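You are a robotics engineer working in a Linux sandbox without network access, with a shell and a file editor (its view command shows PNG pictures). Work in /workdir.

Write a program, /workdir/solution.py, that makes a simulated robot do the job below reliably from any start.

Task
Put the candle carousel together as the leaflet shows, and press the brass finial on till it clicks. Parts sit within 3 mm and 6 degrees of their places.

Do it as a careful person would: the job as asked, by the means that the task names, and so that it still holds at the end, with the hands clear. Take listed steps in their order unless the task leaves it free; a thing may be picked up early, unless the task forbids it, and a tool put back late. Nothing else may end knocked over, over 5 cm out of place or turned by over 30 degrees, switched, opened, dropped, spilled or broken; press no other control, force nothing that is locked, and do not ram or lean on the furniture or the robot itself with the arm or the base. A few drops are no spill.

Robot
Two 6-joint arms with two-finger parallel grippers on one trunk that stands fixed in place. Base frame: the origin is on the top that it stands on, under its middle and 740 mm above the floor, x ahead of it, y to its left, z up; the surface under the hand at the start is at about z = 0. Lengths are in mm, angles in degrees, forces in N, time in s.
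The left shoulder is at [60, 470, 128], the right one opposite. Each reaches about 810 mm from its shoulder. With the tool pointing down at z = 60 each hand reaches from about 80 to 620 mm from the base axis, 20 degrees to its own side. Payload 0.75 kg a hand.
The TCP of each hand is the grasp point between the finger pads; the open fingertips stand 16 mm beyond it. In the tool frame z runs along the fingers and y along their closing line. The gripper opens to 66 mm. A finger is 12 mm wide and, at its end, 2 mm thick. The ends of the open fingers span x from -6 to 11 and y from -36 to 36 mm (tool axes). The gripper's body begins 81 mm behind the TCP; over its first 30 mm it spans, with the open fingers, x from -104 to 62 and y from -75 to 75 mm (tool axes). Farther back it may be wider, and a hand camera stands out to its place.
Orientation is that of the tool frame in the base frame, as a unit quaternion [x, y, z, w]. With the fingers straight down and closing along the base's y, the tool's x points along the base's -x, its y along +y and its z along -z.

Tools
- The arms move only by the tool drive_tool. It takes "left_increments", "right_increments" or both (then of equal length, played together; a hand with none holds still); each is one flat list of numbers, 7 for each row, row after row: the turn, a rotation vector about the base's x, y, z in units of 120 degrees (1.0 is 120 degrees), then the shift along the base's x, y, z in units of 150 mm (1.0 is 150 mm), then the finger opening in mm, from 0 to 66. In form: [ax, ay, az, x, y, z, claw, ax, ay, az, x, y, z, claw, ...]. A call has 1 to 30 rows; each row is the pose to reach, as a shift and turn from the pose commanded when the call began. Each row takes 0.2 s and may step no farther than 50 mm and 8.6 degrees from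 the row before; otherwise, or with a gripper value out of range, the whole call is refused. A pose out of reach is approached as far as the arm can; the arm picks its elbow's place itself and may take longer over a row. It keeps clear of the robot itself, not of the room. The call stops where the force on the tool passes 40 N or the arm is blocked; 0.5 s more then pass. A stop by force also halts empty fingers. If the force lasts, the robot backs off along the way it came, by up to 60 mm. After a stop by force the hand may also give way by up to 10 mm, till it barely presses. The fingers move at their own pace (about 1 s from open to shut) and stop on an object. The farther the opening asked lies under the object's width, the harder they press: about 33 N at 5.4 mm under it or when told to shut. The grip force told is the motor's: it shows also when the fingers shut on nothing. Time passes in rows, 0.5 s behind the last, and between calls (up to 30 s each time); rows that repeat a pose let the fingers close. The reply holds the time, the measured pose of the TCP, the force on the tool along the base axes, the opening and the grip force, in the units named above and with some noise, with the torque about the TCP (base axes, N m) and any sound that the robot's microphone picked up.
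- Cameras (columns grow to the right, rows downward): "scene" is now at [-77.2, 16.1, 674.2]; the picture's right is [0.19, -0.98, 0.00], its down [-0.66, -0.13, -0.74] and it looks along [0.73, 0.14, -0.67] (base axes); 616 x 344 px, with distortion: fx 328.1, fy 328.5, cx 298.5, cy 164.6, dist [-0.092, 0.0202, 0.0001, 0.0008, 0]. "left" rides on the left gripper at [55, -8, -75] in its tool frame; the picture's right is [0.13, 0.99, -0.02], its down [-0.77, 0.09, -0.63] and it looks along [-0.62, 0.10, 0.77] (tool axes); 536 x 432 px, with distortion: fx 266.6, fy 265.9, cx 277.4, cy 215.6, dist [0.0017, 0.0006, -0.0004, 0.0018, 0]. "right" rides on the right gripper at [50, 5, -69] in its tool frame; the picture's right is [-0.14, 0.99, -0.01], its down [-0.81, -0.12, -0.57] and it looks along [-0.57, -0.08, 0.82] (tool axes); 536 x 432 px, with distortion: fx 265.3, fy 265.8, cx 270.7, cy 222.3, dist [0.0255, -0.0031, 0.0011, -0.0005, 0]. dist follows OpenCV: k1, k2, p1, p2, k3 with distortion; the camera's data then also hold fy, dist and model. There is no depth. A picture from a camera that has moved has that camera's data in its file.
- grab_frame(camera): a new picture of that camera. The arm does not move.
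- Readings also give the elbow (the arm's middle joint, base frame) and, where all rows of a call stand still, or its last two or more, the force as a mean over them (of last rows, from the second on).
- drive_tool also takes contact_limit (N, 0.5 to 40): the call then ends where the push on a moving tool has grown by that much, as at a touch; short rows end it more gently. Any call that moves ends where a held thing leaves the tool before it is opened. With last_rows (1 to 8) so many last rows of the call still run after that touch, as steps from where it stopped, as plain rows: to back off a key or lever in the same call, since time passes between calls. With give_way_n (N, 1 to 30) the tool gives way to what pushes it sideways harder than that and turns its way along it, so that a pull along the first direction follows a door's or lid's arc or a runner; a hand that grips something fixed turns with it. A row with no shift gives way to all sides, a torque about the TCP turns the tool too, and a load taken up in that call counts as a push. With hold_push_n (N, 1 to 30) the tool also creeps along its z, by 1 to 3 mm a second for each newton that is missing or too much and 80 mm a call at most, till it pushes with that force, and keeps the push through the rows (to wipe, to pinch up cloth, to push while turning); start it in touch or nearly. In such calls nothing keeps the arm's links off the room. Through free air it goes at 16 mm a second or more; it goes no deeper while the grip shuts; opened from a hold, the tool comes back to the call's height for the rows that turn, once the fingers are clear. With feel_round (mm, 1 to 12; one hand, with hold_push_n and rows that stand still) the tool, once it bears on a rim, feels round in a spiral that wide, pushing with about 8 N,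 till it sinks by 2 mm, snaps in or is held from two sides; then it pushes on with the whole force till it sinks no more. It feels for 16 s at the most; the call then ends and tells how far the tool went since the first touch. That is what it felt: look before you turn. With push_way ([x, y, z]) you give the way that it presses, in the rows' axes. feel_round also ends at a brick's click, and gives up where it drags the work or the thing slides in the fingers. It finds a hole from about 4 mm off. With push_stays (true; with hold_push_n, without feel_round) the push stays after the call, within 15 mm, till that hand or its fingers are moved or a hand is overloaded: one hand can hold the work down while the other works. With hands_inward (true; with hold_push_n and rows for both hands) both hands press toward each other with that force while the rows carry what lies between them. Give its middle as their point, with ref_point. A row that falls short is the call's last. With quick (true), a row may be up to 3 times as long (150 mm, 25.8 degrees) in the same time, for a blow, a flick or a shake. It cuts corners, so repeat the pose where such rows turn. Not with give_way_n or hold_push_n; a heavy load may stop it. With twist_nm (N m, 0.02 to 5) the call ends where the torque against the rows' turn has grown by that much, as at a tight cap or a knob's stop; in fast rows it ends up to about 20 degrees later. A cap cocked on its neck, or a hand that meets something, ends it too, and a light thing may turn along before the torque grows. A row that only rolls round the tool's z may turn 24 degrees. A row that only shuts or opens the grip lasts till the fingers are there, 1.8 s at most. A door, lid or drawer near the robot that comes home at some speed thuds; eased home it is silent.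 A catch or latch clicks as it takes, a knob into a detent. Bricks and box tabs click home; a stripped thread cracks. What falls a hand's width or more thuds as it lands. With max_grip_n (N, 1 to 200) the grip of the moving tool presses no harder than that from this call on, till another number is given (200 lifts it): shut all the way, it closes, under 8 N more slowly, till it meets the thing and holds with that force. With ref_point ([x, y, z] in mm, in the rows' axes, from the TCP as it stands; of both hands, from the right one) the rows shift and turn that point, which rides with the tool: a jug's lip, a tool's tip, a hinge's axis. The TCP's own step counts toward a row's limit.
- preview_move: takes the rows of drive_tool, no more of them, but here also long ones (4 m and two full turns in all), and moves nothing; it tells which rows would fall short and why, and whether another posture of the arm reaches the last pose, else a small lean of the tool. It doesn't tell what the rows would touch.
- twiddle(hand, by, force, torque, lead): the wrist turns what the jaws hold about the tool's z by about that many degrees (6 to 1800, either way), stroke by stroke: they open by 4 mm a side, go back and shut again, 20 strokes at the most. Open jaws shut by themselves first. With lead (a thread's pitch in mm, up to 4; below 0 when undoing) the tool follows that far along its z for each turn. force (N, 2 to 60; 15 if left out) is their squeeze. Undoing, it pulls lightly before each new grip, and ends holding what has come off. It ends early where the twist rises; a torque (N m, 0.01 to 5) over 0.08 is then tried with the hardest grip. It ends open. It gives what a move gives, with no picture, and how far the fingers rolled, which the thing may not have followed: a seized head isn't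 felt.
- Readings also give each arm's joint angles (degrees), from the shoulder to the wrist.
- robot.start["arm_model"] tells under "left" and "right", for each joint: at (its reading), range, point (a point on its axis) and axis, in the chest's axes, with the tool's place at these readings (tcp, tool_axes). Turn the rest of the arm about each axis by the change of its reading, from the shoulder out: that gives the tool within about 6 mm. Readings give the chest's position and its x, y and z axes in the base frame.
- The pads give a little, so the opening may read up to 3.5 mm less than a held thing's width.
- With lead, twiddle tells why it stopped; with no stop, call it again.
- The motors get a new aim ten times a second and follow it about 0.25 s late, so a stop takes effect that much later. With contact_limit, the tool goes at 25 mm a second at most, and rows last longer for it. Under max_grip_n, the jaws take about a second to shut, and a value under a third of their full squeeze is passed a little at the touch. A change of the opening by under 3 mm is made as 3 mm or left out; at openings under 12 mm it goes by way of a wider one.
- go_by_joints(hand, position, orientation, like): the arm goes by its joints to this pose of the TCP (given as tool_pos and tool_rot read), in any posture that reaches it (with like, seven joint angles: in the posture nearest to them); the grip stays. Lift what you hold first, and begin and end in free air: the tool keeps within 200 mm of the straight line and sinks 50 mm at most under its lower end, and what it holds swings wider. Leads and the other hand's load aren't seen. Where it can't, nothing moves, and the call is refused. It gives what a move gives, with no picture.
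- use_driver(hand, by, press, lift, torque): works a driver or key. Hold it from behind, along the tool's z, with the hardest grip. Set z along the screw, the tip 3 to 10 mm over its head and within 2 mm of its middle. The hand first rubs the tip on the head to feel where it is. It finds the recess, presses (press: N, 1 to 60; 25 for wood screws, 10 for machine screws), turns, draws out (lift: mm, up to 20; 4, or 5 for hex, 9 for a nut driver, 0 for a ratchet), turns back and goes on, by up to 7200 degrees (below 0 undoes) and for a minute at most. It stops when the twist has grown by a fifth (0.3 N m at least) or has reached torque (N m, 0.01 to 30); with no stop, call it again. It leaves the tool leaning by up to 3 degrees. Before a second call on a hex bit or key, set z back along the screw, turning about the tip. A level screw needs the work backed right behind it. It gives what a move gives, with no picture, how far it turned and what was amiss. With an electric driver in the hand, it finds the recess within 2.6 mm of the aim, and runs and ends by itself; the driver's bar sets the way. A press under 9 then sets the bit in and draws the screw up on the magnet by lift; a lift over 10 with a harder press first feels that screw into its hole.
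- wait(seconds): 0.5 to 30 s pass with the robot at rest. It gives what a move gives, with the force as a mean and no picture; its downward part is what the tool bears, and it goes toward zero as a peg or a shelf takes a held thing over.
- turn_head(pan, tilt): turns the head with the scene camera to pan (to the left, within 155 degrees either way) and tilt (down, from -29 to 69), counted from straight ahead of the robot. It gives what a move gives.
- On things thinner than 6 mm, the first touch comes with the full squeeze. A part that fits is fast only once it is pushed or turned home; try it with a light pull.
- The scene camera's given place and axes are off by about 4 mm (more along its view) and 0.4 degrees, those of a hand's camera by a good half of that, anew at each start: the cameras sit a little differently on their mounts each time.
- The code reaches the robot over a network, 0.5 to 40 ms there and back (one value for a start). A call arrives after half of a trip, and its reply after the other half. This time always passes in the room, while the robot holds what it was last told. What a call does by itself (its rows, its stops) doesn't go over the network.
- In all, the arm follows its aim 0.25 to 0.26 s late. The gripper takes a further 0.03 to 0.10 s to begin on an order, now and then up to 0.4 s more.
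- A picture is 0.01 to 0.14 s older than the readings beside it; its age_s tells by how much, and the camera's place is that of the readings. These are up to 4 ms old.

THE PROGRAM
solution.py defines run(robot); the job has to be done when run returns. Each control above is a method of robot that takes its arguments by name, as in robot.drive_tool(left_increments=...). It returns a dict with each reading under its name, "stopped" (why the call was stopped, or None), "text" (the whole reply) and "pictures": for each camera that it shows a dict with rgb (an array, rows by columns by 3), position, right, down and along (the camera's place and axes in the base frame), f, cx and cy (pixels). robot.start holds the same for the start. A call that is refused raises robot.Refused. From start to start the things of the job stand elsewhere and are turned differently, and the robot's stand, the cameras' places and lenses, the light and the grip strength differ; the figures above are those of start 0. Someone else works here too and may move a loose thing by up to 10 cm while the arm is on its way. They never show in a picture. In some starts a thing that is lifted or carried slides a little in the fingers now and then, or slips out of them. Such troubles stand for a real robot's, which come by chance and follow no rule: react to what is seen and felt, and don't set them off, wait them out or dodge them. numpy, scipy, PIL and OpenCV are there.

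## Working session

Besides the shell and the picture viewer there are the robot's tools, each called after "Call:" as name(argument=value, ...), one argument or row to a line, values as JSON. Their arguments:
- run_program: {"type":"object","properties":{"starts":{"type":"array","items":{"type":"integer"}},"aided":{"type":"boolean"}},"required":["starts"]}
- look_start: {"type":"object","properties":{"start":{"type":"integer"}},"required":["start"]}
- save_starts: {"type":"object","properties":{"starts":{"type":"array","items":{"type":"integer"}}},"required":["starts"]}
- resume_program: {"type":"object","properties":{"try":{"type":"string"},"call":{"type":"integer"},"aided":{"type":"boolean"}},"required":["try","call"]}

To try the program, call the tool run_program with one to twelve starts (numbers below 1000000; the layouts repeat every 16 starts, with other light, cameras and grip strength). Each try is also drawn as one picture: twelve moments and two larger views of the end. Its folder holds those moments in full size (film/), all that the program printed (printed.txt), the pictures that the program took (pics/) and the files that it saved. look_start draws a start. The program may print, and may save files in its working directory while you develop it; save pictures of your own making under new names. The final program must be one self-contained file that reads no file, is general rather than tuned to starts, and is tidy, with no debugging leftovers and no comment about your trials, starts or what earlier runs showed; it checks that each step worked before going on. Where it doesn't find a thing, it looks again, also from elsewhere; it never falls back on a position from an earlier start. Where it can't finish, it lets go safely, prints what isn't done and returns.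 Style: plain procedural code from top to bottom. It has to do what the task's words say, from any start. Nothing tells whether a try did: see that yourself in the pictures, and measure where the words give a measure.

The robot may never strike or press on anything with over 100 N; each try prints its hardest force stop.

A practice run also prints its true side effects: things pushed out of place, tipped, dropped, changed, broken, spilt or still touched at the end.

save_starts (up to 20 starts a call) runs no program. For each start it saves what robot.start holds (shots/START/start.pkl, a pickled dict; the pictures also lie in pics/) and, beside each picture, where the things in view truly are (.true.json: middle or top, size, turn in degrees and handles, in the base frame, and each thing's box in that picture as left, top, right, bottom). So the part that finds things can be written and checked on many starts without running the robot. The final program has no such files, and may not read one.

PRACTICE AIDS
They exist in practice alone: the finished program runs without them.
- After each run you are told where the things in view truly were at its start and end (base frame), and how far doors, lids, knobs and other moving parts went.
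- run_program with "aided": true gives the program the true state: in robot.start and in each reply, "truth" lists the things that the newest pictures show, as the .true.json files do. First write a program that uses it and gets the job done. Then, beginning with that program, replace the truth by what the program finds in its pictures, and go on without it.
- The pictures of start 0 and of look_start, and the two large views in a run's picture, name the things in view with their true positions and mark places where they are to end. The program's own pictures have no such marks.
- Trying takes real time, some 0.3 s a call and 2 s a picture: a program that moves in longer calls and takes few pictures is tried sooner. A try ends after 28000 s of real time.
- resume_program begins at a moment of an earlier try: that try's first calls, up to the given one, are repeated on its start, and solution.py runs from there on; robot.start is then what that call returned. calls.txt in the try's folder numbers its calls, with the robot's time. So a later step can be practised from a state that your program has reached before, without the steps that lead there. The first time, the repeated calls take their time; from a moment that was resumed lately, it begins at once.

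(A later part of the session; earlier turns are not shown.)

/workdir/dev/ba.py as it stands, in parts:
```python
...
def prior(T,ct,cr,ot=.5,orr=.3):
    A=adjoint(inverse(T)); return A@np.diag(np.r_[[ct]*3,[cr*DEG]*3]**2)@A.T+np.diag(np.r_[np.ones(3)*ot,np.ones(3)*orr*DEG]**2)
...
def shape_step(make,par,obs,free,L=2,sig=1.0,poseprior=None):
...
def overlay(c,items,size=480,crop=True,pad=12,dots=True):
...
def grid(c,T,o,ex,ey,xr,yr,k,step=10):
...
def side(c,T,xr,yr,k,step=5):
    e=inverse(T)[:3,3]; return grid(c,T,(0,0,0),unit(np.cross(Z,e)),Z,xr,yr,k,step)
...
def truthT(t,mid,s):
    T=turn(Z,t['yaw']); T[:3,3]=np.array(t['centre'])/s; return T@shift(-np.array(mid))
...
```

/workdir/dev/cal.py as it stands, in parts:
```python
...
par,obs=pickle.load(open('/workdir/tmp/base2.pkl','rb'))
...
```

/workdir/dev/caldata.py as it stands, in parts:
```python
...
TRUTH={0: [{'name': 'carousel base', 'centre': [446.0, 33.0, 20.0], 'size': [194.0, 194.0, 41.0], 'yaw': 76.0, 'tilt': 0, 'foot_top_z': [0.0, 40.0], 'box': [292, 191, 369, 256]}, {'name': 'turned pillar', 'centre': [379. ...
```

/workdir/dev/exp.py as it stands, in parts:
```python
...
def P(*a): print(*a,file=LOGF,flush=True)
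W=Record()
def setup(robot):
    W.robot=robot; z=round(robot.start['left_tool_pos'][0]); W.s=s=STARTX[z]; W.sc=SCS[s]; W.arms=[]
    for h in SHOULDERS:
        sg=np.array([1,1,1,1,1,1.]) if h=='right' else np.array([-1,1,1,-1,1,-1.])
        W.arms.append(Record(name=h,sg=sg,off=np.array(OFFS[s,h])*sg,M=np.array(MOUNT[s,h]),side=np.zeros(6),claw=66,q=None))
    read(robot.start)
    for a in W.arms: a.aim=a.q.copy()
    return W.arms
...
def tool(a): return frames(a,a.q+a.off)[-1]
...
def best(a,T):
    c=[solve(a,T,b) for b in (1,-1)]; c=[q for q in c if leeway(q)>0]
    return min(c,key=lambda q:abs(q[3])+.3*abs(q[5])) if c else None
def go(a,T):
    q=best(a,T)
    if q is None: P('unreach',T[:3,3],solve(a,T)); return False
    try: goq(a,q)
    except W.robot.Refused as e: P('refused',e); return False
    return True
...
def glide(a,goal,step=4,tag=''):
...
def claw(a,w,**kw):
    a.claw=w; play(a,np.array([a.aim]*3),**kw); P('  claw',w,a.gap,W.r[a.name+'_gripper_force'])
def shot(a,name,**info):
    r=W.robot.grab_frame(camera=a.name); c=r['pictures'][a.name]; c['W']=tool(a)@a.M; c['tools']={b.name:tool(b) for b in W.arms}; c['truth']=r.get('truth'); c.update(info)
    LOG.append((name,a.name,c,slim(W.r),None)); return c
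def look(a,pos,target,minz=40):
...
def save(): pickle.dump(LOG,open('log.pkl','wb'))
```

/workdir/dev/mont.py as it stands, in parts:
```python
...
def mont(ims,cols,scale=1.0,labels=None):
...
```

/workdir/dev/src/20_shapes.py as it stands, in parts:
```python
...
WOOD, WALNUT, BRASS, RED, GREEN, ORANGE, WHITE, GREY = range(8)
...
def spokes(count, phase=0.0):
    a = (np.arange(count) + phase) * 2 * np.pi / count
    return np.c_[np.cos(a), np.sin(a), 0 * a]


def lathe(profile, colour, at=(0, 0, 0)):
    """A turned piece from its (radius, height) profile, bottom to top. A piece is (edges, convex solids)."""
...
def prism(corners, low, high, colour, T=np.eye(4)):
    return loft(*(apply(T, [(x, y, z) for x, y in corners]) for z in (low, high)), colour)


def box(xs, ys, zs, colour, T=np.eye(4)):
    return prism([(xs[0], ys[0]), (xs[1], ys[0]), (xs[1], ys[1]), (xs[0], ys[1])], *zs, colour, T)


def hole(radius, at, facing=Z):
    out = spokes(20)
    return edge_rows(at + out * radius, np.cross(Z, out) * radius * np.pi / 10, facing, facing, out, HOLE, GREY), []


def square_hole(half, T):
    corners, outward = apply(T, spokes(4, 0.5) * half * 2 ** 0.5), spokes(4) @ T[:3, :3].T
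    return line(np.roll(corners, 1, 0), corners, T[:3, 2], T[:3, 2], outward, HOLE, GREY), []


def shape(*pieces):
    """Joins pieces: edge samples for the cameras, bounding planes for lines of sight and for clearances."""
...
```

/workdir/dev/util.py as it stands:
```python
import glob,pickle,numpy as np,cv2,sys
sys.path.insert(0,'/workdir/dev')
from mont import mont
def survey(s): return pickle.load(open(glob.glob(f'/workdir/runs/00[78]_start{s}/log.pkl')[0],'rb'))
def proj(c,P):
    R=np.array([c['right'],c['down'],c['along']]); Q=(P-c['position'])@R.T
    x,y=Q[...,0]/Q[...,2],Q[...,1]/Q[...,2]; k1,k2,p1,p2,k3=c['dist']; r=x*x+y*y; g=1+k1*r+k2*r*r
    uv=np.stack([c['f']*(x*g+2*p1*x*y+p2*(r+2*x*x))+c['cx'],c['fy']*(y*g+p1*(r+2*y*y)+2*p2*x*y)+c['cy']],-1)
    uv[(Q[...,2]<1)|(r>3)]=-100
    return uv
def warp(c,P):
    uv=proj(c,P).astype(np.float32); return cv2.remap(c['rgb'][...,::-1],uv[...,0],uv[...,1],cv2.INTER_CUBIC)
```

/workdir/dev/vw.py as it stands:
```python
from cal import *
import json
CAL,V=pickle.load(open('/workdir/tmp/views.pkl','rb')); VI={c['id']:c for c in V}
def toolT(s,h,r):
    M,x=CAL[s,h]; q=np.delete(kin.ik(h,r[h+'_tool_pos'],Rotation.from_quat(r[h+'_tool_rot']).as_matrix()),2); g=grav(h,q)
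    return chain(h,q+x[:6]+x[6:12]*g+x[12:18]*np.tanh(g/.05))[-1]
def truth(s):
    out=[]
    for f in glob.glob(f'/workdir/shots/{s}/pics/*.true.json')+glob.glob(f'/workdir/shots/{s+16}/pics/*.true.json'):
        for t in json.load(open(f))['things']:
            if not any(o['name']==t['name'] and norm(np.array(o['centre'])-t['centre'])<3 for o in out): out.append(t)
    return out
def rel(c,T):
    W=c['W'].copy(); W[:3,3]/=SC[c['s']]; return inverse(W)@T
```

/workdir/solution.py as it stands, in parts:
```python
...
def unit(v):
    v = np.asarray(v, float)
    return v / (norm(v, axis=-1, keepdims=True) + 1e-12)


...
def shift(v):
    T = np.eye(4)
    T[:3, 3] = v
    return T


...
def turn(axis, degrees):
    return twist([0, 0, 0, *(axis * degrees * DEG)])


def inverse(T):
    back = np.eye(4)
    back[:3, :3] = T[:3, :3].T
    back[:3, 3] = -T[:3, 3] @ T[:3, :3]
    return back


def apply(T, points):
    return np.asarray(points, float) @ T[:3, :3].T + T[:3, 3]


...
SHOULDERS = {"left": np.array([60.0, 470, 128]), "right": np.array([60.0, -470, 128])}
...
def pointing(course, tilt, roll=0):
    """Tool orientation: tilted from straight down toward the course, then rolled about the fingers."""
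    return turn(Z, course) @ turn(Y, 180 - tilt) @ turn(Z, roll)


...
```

View /workdir/tmp/a.png

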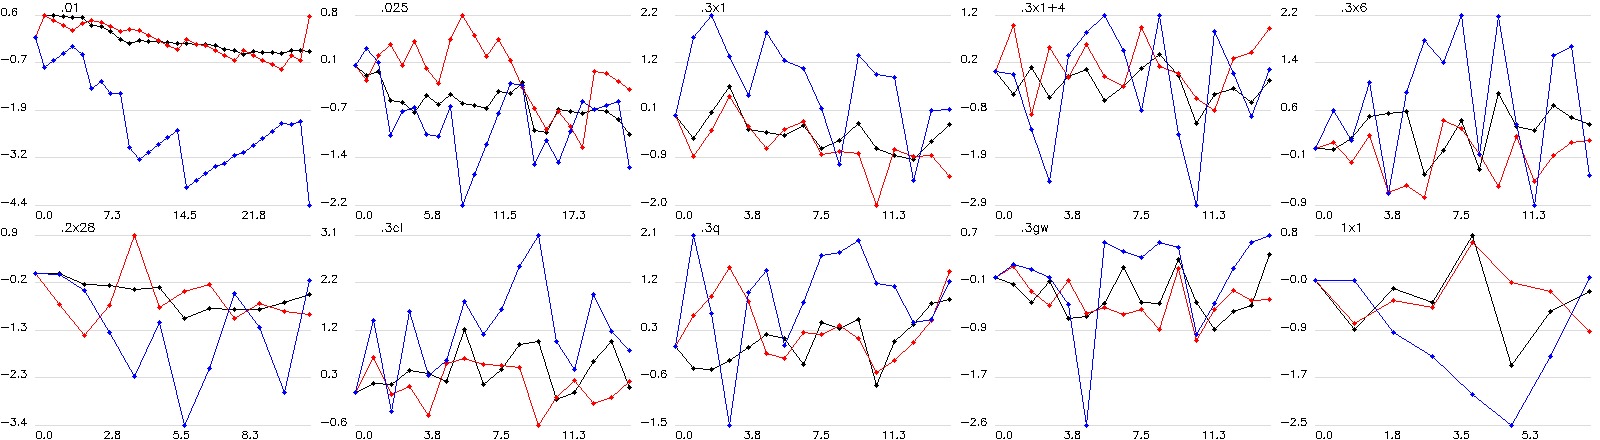

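```bash
cd /workdir
cat > tmp/e1.py <<'E'

def run(robot):
    L,R=setup(robot); s=W.sc; TR=TRUTH[W.s]
    def find(n,i=0): return [t for t in TR if t['name']==n][i]
    def at(t,z): return np.array([*t['centre'][:2],t['foot_top_z'][0]+z*s])
    def home(a): go(a,shift([400,SHOULDERS[a.name][1]*.7,280])@pointing(0,25))
    home(L); home(R)
    def peek(a,name,p,course,tilt,back=12,up=130):
        G=shift(p)@turn(Z,course)@shift(-X*back)@pointing(0,tilt)
        if best(a,G) is None or best(a,shift(Z*up)@G) is None: P('skip',name,course,tilt); return
        go(a,shift(Z*up)@G); go(a,G); claw(a,66); shot(a,name); go(a,shift(Z*up)@G)
    p=at(find('toadstool'),36)
    for c,t in ((10,35),(-90,45),(-140,40)): peek(L,'toad',p,c,t,20)
    p=at(find('little fir tree'),40)
    for c,t in ((-100,45),(-135,35)): peek(L,'tree',p,c,t,20)
    p=np.array([541,450,34.])
    for c,t in ((-40,35),(-80,40),(-120,30),(-40,5),(50,0)): peek(L,'finial',p+Z*(t<10)*25,c,t,20 if t>10 else 0)
    p=at(find('vane hub'),38)
    for c,t in ((-10,40),(-70,35),(-30,5),(-60,-10)): peek(L,'hub',p,c,t,20 if t>10 else 0)
    p=np.array([632,100,36.])
    for c,t in ((-45,45),(-80,40),(-15,45)): peek(L,'loose',p+Z*25,c,t,25)
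    home(L)
    for z in (50,105):
        peek(R,'pillar',at(find('turned pillar',0),z),20,35,35,150)
        peek(R,'spindle',at(find('spindle turntable'),z*1.25),70,45,25,110)
    peek(R,'pillar',at(find('turned pillar',0),90),100,45,35,150)
    peek(R,'candle',at(find('little candle',0),50),95,40,20,150)
    home(R)
    def show(a,name,p,Rg,mid,rots):
        o=L if a is R else R; sg=1 if a is R else -1
        G=shift(p)@Rg@shift([-3,0,-5]); P(name)
        go(a,shift(Z*110)@G); claw(a,40); glide(a,shift(Z*25)@G,10); glide(a,shift(Z*4)@G); glide(a,G); claw(a,0,max_grip_n=25); Hd=inverse(tool(a))@shift(p)
        glide(a,shift(Z*25)@G); glide(a,shift(Z*130)@G,12); shot(a,name+' own',held=(a.name,Hd))
        C=np.array([500,-150*sg,250]); Hm=Hd@shift(mid)
        look(o,C+200*unit([-.2,.95*sg,.1]),C)
        for rot in rots:
            T=rot@Rg; T[:3,3]=C-T[:3,:3]@Hm[:3,3]
            if go(a,T): claw(a,0); shot(o,name+' show',held=(a.name,Hd)); shot(a,name+' own',held=(a.name,Hd))
        home(o); go(a,shift(Z*100)@G)
    v=find('carousel vane',1); show(L,'vane',at(v,33)+apply(turn(Z,-3),[20,-3,0]),pointing(-3,25),-X*20,[np.eye(4),turn(X,-40),turn(Z,-50),turn(Z,-70)@turn(Y,-35),turn(Z,35)@turn(X,-20)])
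    show(R,'pillar',at(find('turned pillar',0),45),pointing(10,35),Z*20,[])
    save()
E
cat dev/src/[123]0*.py dev/caldata.py dev/exp.py tmp/e1.py > solution.py
cat > tmp/v.py <<'E'
import sys; sys.path.insert(0,'/workdir/dev')
from ba import *
d=sorted(glob.glob('runs/*'))[-1]
L=pickle.load(open(d+'/log.pkl','rb'))
E=[e for e in L if e[2]]
cv2.imwrite('tmp/a.png',mont([np.ascontiguousarray(e[2]['rgb'][::-1,::-1,::-1][60:,70:-70]) for e in E],7,.6,[f'{i} '+e[0] for i,e in enumerate(E)]))
E
```

```text
(no output)
```

Call:
run_program(
  starts=[0],
  aided=true,
)

```text
start 0: the program ran to its end; ended at 147 s after 133 calls; force stops 0; side effects: carousel pillar0 is still touched; carousel vane1 is still touched; picture: runs/015_start0/film.png
truly, at the start (base frame, mm): carousel base middle [446.0, 33.0, 20.0], turned 76.0 degrees; turned pillar middle [379.0, -348.0, 68.0], turned 94.0 degrees; little candle middle [439.0, -344.0, 40.0], turned 94.0 degrees; turned pillar middle [375.0, -293.0, 68.0], turned 94.0 degrees; little candle middle [435.0, -288.0, 40.0], turned 94.0 degrees; turned pillar middle [371.0, -237.0, 68.0], turned 94.0 degrees; little candle middle [431.0, -233.0, 40.0], turned 94.0 degrees; turned pillar middle [367.0, -182.0, 68.0], turned 94.0 degrees; little candle middle [427.0, -177.0, 40.0], turned -101.0 degrees; spindle turntable middle [553.0, -315.0, 77.0], turned 94.0 degrees; top cross middle [544.0, -195.0, 20.0], turned 94.0 degrees; little fir tree middle [462.0, 463.0, 32.0], turned 28.0 degrees; toadstool middle [418.0, 491.0, 24.0], turned 0.0 degrees; vane hub middle [637.0, 465.0, 7.0], turned -41.0 degrees; carousel vane middle [444.0, 209.0, 26.0], turned 177.0 degrees; carousel vane middle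 [447.0, 266.0, 26.0], turned 177.0 degrees
truly, at the end (base frame, mm): carousel base middle [446.0, 33.0, 20.0], turned 76.0 degrees; turned pillar middle [380.0, -349.0, 169.0], turned 92.0 degrees; little candle middle [439.0, -343.0, 40.0], turned 94.0 degrees; turned pillar middle [375.0, -293.0, 68.0], turned 94.0 degrees; little candle middle [435.0, -288.0, 40.0], turned 94.0 degrees; turned pillar middle [371.0, -237.0, 68.0], turned 94.0 degrees; little candle middle [431.0, -233.0, 40.0], turned 94.0 degrees; turned pillar middle [367.0, -182.0, 68.0], turned 94.0 degrees; little candle middle [427.0, -177.0, 40.0], turned -101.0 degrees; spindle turntable middle [553.0, -315.0, 77.0], turned 94.0 degrees; top cross middle [544.0, -195.0, 20.0], turned 94.0 degrees; little fir tree middle [462.0, 463.0, 32.0], turned 27.0 degrees; toadstool middle [389.0, 503.0, 11.0], turned 128.0 degrees; vane hub middle [637.0, 465.0, 7.0], turned -41.0 degrees; carousel vane middle [445.0, 205.0, 26.0], turned 177.0 degrees; carousel vane middle [384.0, 327.0, 250.0], turned 180.0 degrees
```

```bash
cd /workdir && python tmp/v.py; d=$(ls -d runs/* | tail -1); grep -E '!!|unreach|refused|claw 0|no view|skip' $d/log.txt | cut -c1-150 | head -20
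```

```text
skip toad 10 35
skip toad -140 40
skip hub -30 5
skip hub -60 -10
skip loose -80 40
skip pillar 20 35
  claw 0 10.2 24.0
  claw 0 10.2 24.3
  claw 0 10.2 24.4
  claw 0 10.2 24.6
  claw 0 10.2 24.5
  claw 0 10.2 24.6
  claw 0 14.3 23.7
```

View /workdir/tmp/a.png

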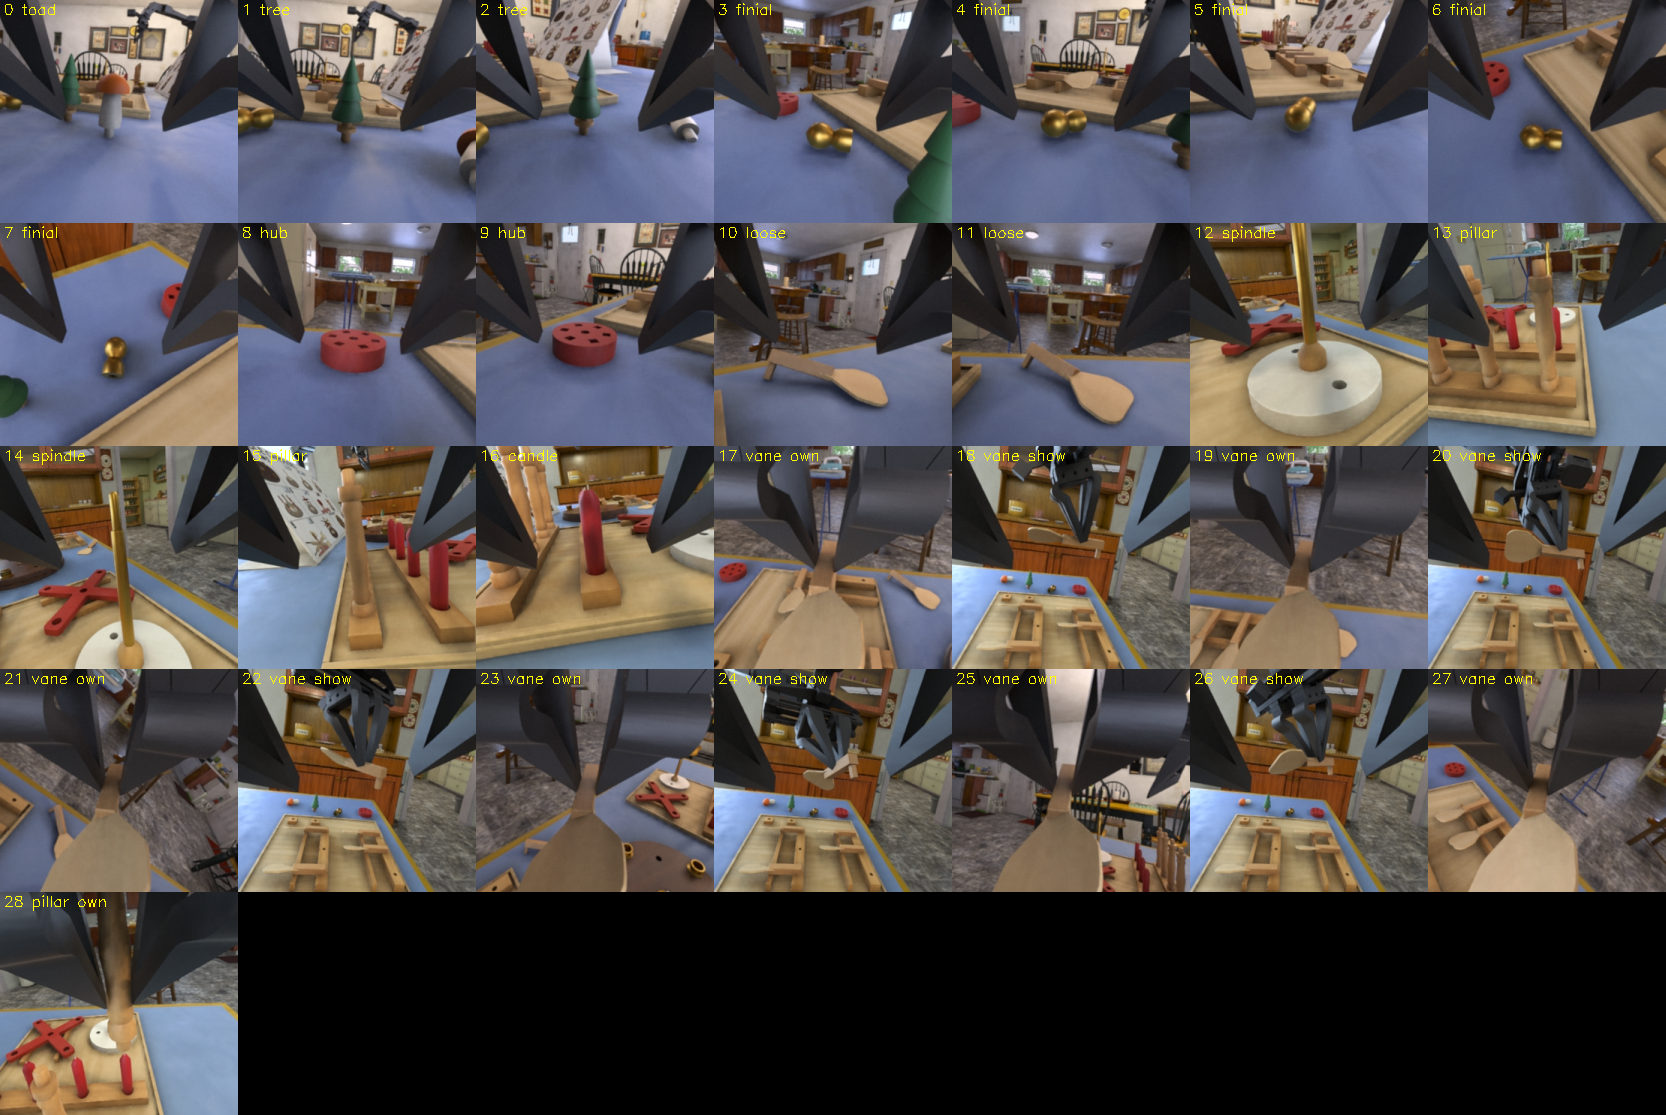

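```bash
cd /workdir && cat >> dev/vw.py <<'E'
for tag,d in (('p','013_start0'),('l','015_start0')):
    LL=[e for e in pickle.load(open(f'/workdir/runs/{d}/log.pkl','rb')) if e[2]]
    for i,e in enumerate(LL):
        c=e[2]; c.update(s=0,h=e[1],name=e[0],id=f'0{tag}{i}',r=e[3])
        if e[3][e[1]+'_finger_gap']>64: c['mask']=VI['0u1' if e[1]=='left' else '0u17']['mask']
        V.append(c); VI[c['id']]=c
def tr(s,n,i=0): return [t for t in truth(s) if t['name']==n][i]
def up(s,n,H,i=0): return truthT(tr(s,n,i),(0,0,H/2),SC[s])
E
cat > tmp/v.py <<'E'
import sys; sys.path.insert(0,'/workdir/dev')
from vw import *
ims=[]
for i,n,H,k,yr in (('0l0','toadstool',53,8,(-5,75)),('0l1','little fir tree',70,8,(-5,75)),('0l16','little candle',71,8,(-5,75)),('0l15','turned pillar',129,8,(55,135)),('0l14','spindle turntable',152,8,(76,156)),('0l12','spindle turntable',152,8,(-20,60))):
    c=VI[i]; ims.append(side(c,rel(c,up(0,n,H)),(-17,17),yr,k,5))
cv2.imwrite('tmp/a.png',mont(ims,6))
ims=[]
F=shift(np.array([547,457.3,9.5])/SC[0])@turn(Z,-128.6)
for i in ('0l6','0l7'): c=VI[i]; ims.append(grid(c,rel(c,F),(0,0,0),X,Y,(-20,35),(-20,20),9,5))
c=VI['0l3']; ims.append(grid(c,rel(c,F),(0,0,0),X,Z,(-20,35),(-20,20),9,5))
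c=VI['0u5']; ims.append(grid(c,rel(c,up(0,'vane hub',16)),Z*16,X,Y,(-41,41),(-30,30),6,5))
c=VI['0l18']; T=c['tools']['left']@c['held'][1]@turn(Z,177); T[:3,3]/=SC[0]; ims.append(grid(c,rel(c,T),Y*0,X,Z,(-40,85),(-45,40),4,5))
c=VI['0l20']; T=c['tools']['left']@c['held'][1]@turn(Z,177); T[:3,3]/=SC[0]; ims.append(grid(c,rel(c,T),Y*0,X,unit([0,.9,-.4]),(-40,85),(-45,40),4,5))
cv2.imwrite('tmp/b.png',mont(ims,3))
E
python tmp/v.py
```

```text
(no output)
```

View /workdir/tmp/a.png

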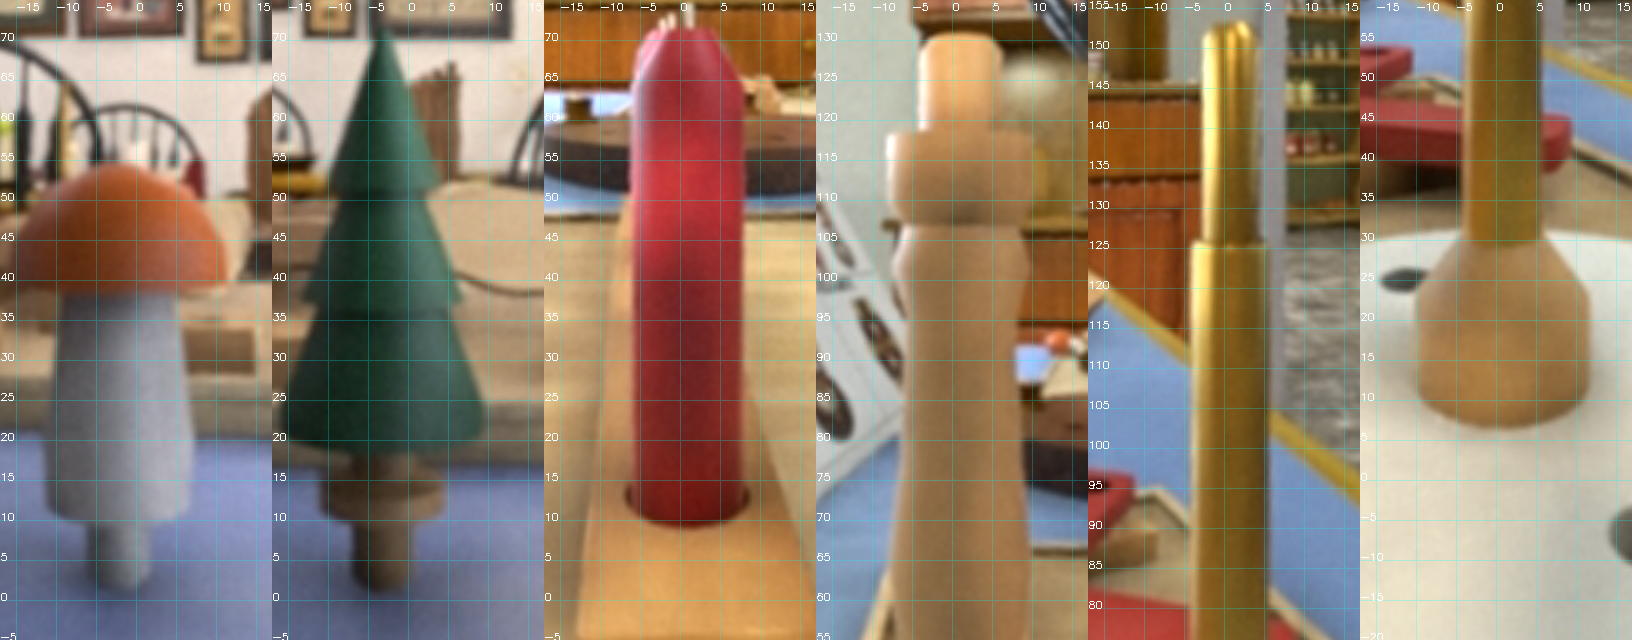

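View /workdir/tmp/b.png

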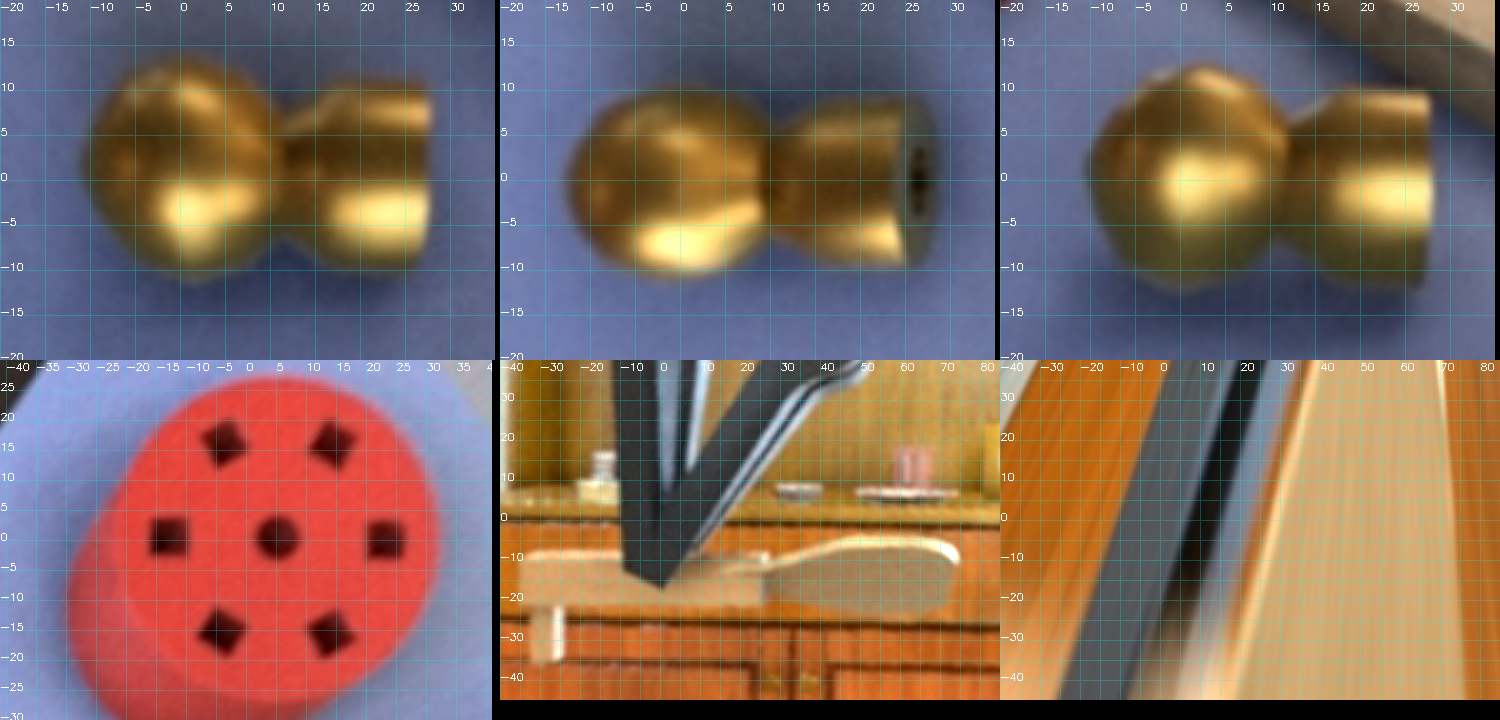

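```bash
cd /workdir && cat > dev/m_parts.py <<'E'
from vw import *
import os
def prof(pts,fixed=()):
    par={}
    for i,(r,z) in enumerate(pts):
        if not isinstance(r,str): par[f'r{i}']=r
        if not isinstance(z,str): par[f'z{i}']=z
    def get(p):
        out=[]
        for i,(r,z) in enumerate(pts): out.append((out[-1][0] if r=='=' else p[f'r{i}'],out[-1][1] if z=='=' else p[f'z{i}']))
        return out
    return par,get
def heldT(c,extra):
    T=c['tools'][c['held'][0]]@c['held'][1]; T[:3,3]/=SC[0]; return T@extra
M={}
def turned(name,pts,fixed,views,extra=lambda p:[],more={}):
    par,get=prof(pts); par.update(more); M[name]=(par,lambda p:shape(lathe(get(p),WOOD),*extra(p)),fixed,views,get)
E='='
turned('toad',[(3.2,0),(4,1),(E,10),(9.2,E),(E,13),(6.8,37),(13.8,E),(E,39),(12,44.5),(7.5,50),(2,53)],['z0','z10','z1'],[(i,up(0,'toadstool',53)) for i in ('0l0','0l0','0u1','0u2','0u3')])
turned('tree',[(3.2,0),(4,1),(E,10),(7.8,E),(E,13),(4.2,15),(E,18),(12.5,E),(E,20),(8.3,35),(9.8,E),(5.2,49),(6.6,E),(.6,70)],['z0','z13','z1'],[(i,up(0,'little fir tree',70)) for i in ('0l1','0l2','0u3','0u4','0u1')])
turned('candle',[(6,0),(7,1.2),(E,62),(4.2,70)],['z0','z1','r0'],[(i,up(0,'little candle',71)) for i in ('0l16','0l15')]+[(c['id'],heldT(c,shift(-Z*55))) for c in V if c['name'] in('candle own','candle show')])
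turned('pillar',[(3.8,0),(4.6,1.2),(E,12),(8.6,E),(E,20),(6.3,23.5),(7.8,28),(6.6,34),(8.3,64),(6.6,94),(8,100),(6.2,105),(8.6,108),(E,117),(4.7,E),(E,127.5),(3.8,129)],['z0','z16'],[(i,up(0,'turned pillar',129)) for i in ('0l15','0l13','0u18')]+[('0u18',up(0,'turned pillar',129,k)) for k in (1,2)]+[(c['id'],heldT(c,shift(-Z*110))) for c in V if c['id'] in ('0p9','0p10','0p11','0p13')]+[('0l28',heldT(VI['0l28'],shift(-Z*45)))])
turned('spindle',[(47,0),(E,12),(11,E),(E,23),(6,30),(4.7,E),(E,124),(3.3,E),(E,150.5),(2.2,152)],['z0','r0'],[(i,up(0,'spindle turntable',152)) for i in ('0l12','0l14','0u22','0u23','0u24')]+[(i,heldT(VI[i],shift(-Z*112)@turn(Z,94))) for i in ('0p2','0p3','0p4')],
   lambda p:[hole(p['h'],np.array([p['ha'],0,p['z1']])),hole(p['h2'],np.array([-p['hb'],p['hy'],p['z1']])),hole(p['hc'],Z*0,-Z)],dict(h=4.5,h2=4.5,ha=30,hb=30,hy=0,hc=4.5))
F=shift(np.array([546,456.3,9.5])/SC[0])@turn(Z,-128.6)@shift(X*26)@turn(Y,-88)
turned('finial',[(9.7,0),(E,9),(6,14.5),(9.8,19.5),(11.3,25),(9.7,31),(5.5,35.5),(1,37.3)],['z0','r7'],[(i,F) for i in ('0l3','0l4','0l5','0l6','0l7','0u5')],lambda p:[hole(p['h'],Z*0,-Z)],dict(h=3.5))
turned('hub',[(26.5,0),(E,16)],['z0','r0'],[(i,up(0,'vane hub',16)) for i in ('0l8','0l9','0u5')],lambda p:[hole(p['h'],Z*p['z1'])]+[square_hole(p['a'],turn(Z,60*k)@shift([p['R'],0,p['z1']])) for k in range(6)],dict(h=3.7,a=3.1,R=18))
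def cross(p):
    g=Record(**p); o=[(g.L,-g.w+g.c),(g.L,g.w-g.c),(g.L-g.c,g.w),(g.c-g.L,g.w),(-g.L,g.w-g.c),(-g.L,g.c-g.w),(g.c-g.L,-g.w),(g.L-g.c,-g.w)]
    return shape(*[prism(o,0,g.t,RED,turn(Z,a)) for a in (45,135)],hole(g.h0,Z*g.t),*[hole(g.h,d*g.R+Z*g.t) for d in spokes(4,.5)])
M['cross']=(dict(L=79,w=11,c=2.5,t=8,h0=6,h=5.5,R=66.66),cross,['R'],[(i,up(0,'top cross',8)) for i in ('0u20','0u21','0u23','0u24','0l14','0l12')],None)
def vane(p):
    g=Record(**p); half=[(p[f'x{i}'],p[f'w{i}']) for i in range(6)]
    return shape(box((g.a0,g.a1),(-g.w,g.w),(0,g.h),WOOD),box((-g.p,g.p),(-g.p,g.p),(-g.pl,0),WOOD),prism([(x,-w) for x,w in half]+half[::-1],-g.t,g.t,WOOD,shift([0,g.by,g.bz])@turn(X,g.roll)))
VP=dict(a0=-6.5,a1=53,w=5.6,h=12,p=2.7,pl=13,t=1.4,by=0,bz=8,roll=float(os.environ.get('RO',-28)),x0=51,w0=5,x1=60,w1=15,x2=72,w2=22,x3=82,w3=23.5,x4=94,w4=19,x5=98,w5=13)
def rack(i): t=tr(0,'carousel vane',i); return truthT(t,(45.7,0,3.5),SC[0])
LO=shift(np.array([632,100,0])/SC[0])@turn(Z,-136)@shift([-45.7,0,13])@turn(Y,7)
M['vane']=(VP,vane,['x1','x2','x3','x4','x0'],[(i,heldT(VI[i],turn(Z,177)@shift([-27,0,-20]))) for i in ('0l18','0l20','0l22','0l26','0l17','0l25')]+[(i,rack(1)) for i in ('0u6','0u7','0u8','0u9')]+[(i,LO) for i in ('0l10','0l11')],None)
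if __name__=='__main__':
    ims=[]
    for name in sys.argv[1:]:
        par,mk,fixed,views,get=M[name]; sh=mk(par); obs=[]
        for i,T in views:
            c=VI[i]; T=rel(c,T); S=prior(T,2.5,.3,1.5,2.5 if 'held' in c or name in('finial','vane') else 1); T1,q,n=fit(c,sh,T,S); obs.append(dict(c=c,T=T1,T0=T,S=S))
        for L in (4,3,3,2,2,2): r,sd=shape_step(mk,par,obs,[k for k in par if k not in fixed],L,.5)
        sh=mk(par); print(name,round(r,2),[(round(float(a),2),round(float(b),2)) for a,b in get(par)] if get else '',end=' '); show({k:v for k,v in par.items() if not get or k[0] not in 'rz'})
        for o in obs[:12 if name=='vane' else 3]: ims.append(overlay(o['c'],[(sh,o['T'],())],270))
        pickle.dump((par,[(o['c']['id'],o['T0'],o['T']) for o in obs]),open(f'/workdir/tmp/m_{name}.pkl','wb'))
    cv2.imwrite('/workdir/tmp/a.png',mont(ims,6))
E
cd dev && python m_parts.py toad tree candle pillar spindle finial hub cross vane
```

```text
toad 0.32 [(3.62, 0.0), (4.04, 1.0), (4.04, 9.17), (9.27, 9.17), (9.27, 15.13), (7.2, 36.69), (13.68, 36.69), (13.68, 39.99), (12.18, 43.72), (7.83, 50.02), (2.76, 53.0)] 
tree 0.27 [(3.11, 0.0), (3.8, 1.0), (3.8, 9.37), (7.82, 9.37), (7.82, 12.55), (4.12, 13.66), (4.12, 19.48), (12.74, 19.48), (12.74, 22.43), (8.05, 35.52), (10.34, 35.52), (4.98, 49.62), (7.37, 49.62), (0.62, 70.0)] 
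candle 0.34 [(6.0, 0.0), (7.03, 1.2), (7.03, 63.22), (3.06, 70.48)] 
pillar 0.36 [(3.38, 0.0), (4.83, 1.78), (4.83, 11.98), (8.93, 11.98), (8.93, 20.02), (6.98, 22.9), (8.34, 27.28), (6.59, 35.38), (8.73, 63.92), (6.6, 93.37), (8.52, 100.96), (7.04, 105.92), (8.94, 109.03), (8.94, 116.93), (4.93, 116.93), (4.93, 127.47), (3.81, 129.0)] 
spindle 0.31 [(47.0, 0.0), (47.0, 11.41), (10.6, 11.41), (10.6, 21.5), (4.7, 29.27), (4.74, 29.27), (4.74, 122.27), (3.3, 122.27), (3.3, 148.35), (1.11, 149.61)] h=3.91, h2=4.13, ha=30.45, hb=30.44, hy=-0.04, hc=4.05
finial 0.32 [(9.16, 0.0), (9.16, 8.38), (5.53, 15.22), (9.14, 19.1), (10.58, 25.47), (9.15, 31.07), (5.18, 34.89), (1.0, 36.93)] h=3.74
hub 0.23 [(26.5, 0.0), (26.5, 15.5)] h=3.38, a=3.10, R=17.80
cross 0.3  L=78.93, w=10.98, c=3.42, t=7.32, h0=5.91, h=5.58, R=66.66
vane 0.55  a0=-5.74, a1=52.66, w=5.86, h=12.29, p=2.87, pl=14.03, t=1.07, by=0.14, bz=8.67, roll=-27.45, x0=51.00, w0=5.21, x1=60.00, w1=14.29, x2=72.00, w2=22.04, x3=82.00, w3=24.10, x4=94.00, w4=19.49, x5=97.88, w5=14.37
```

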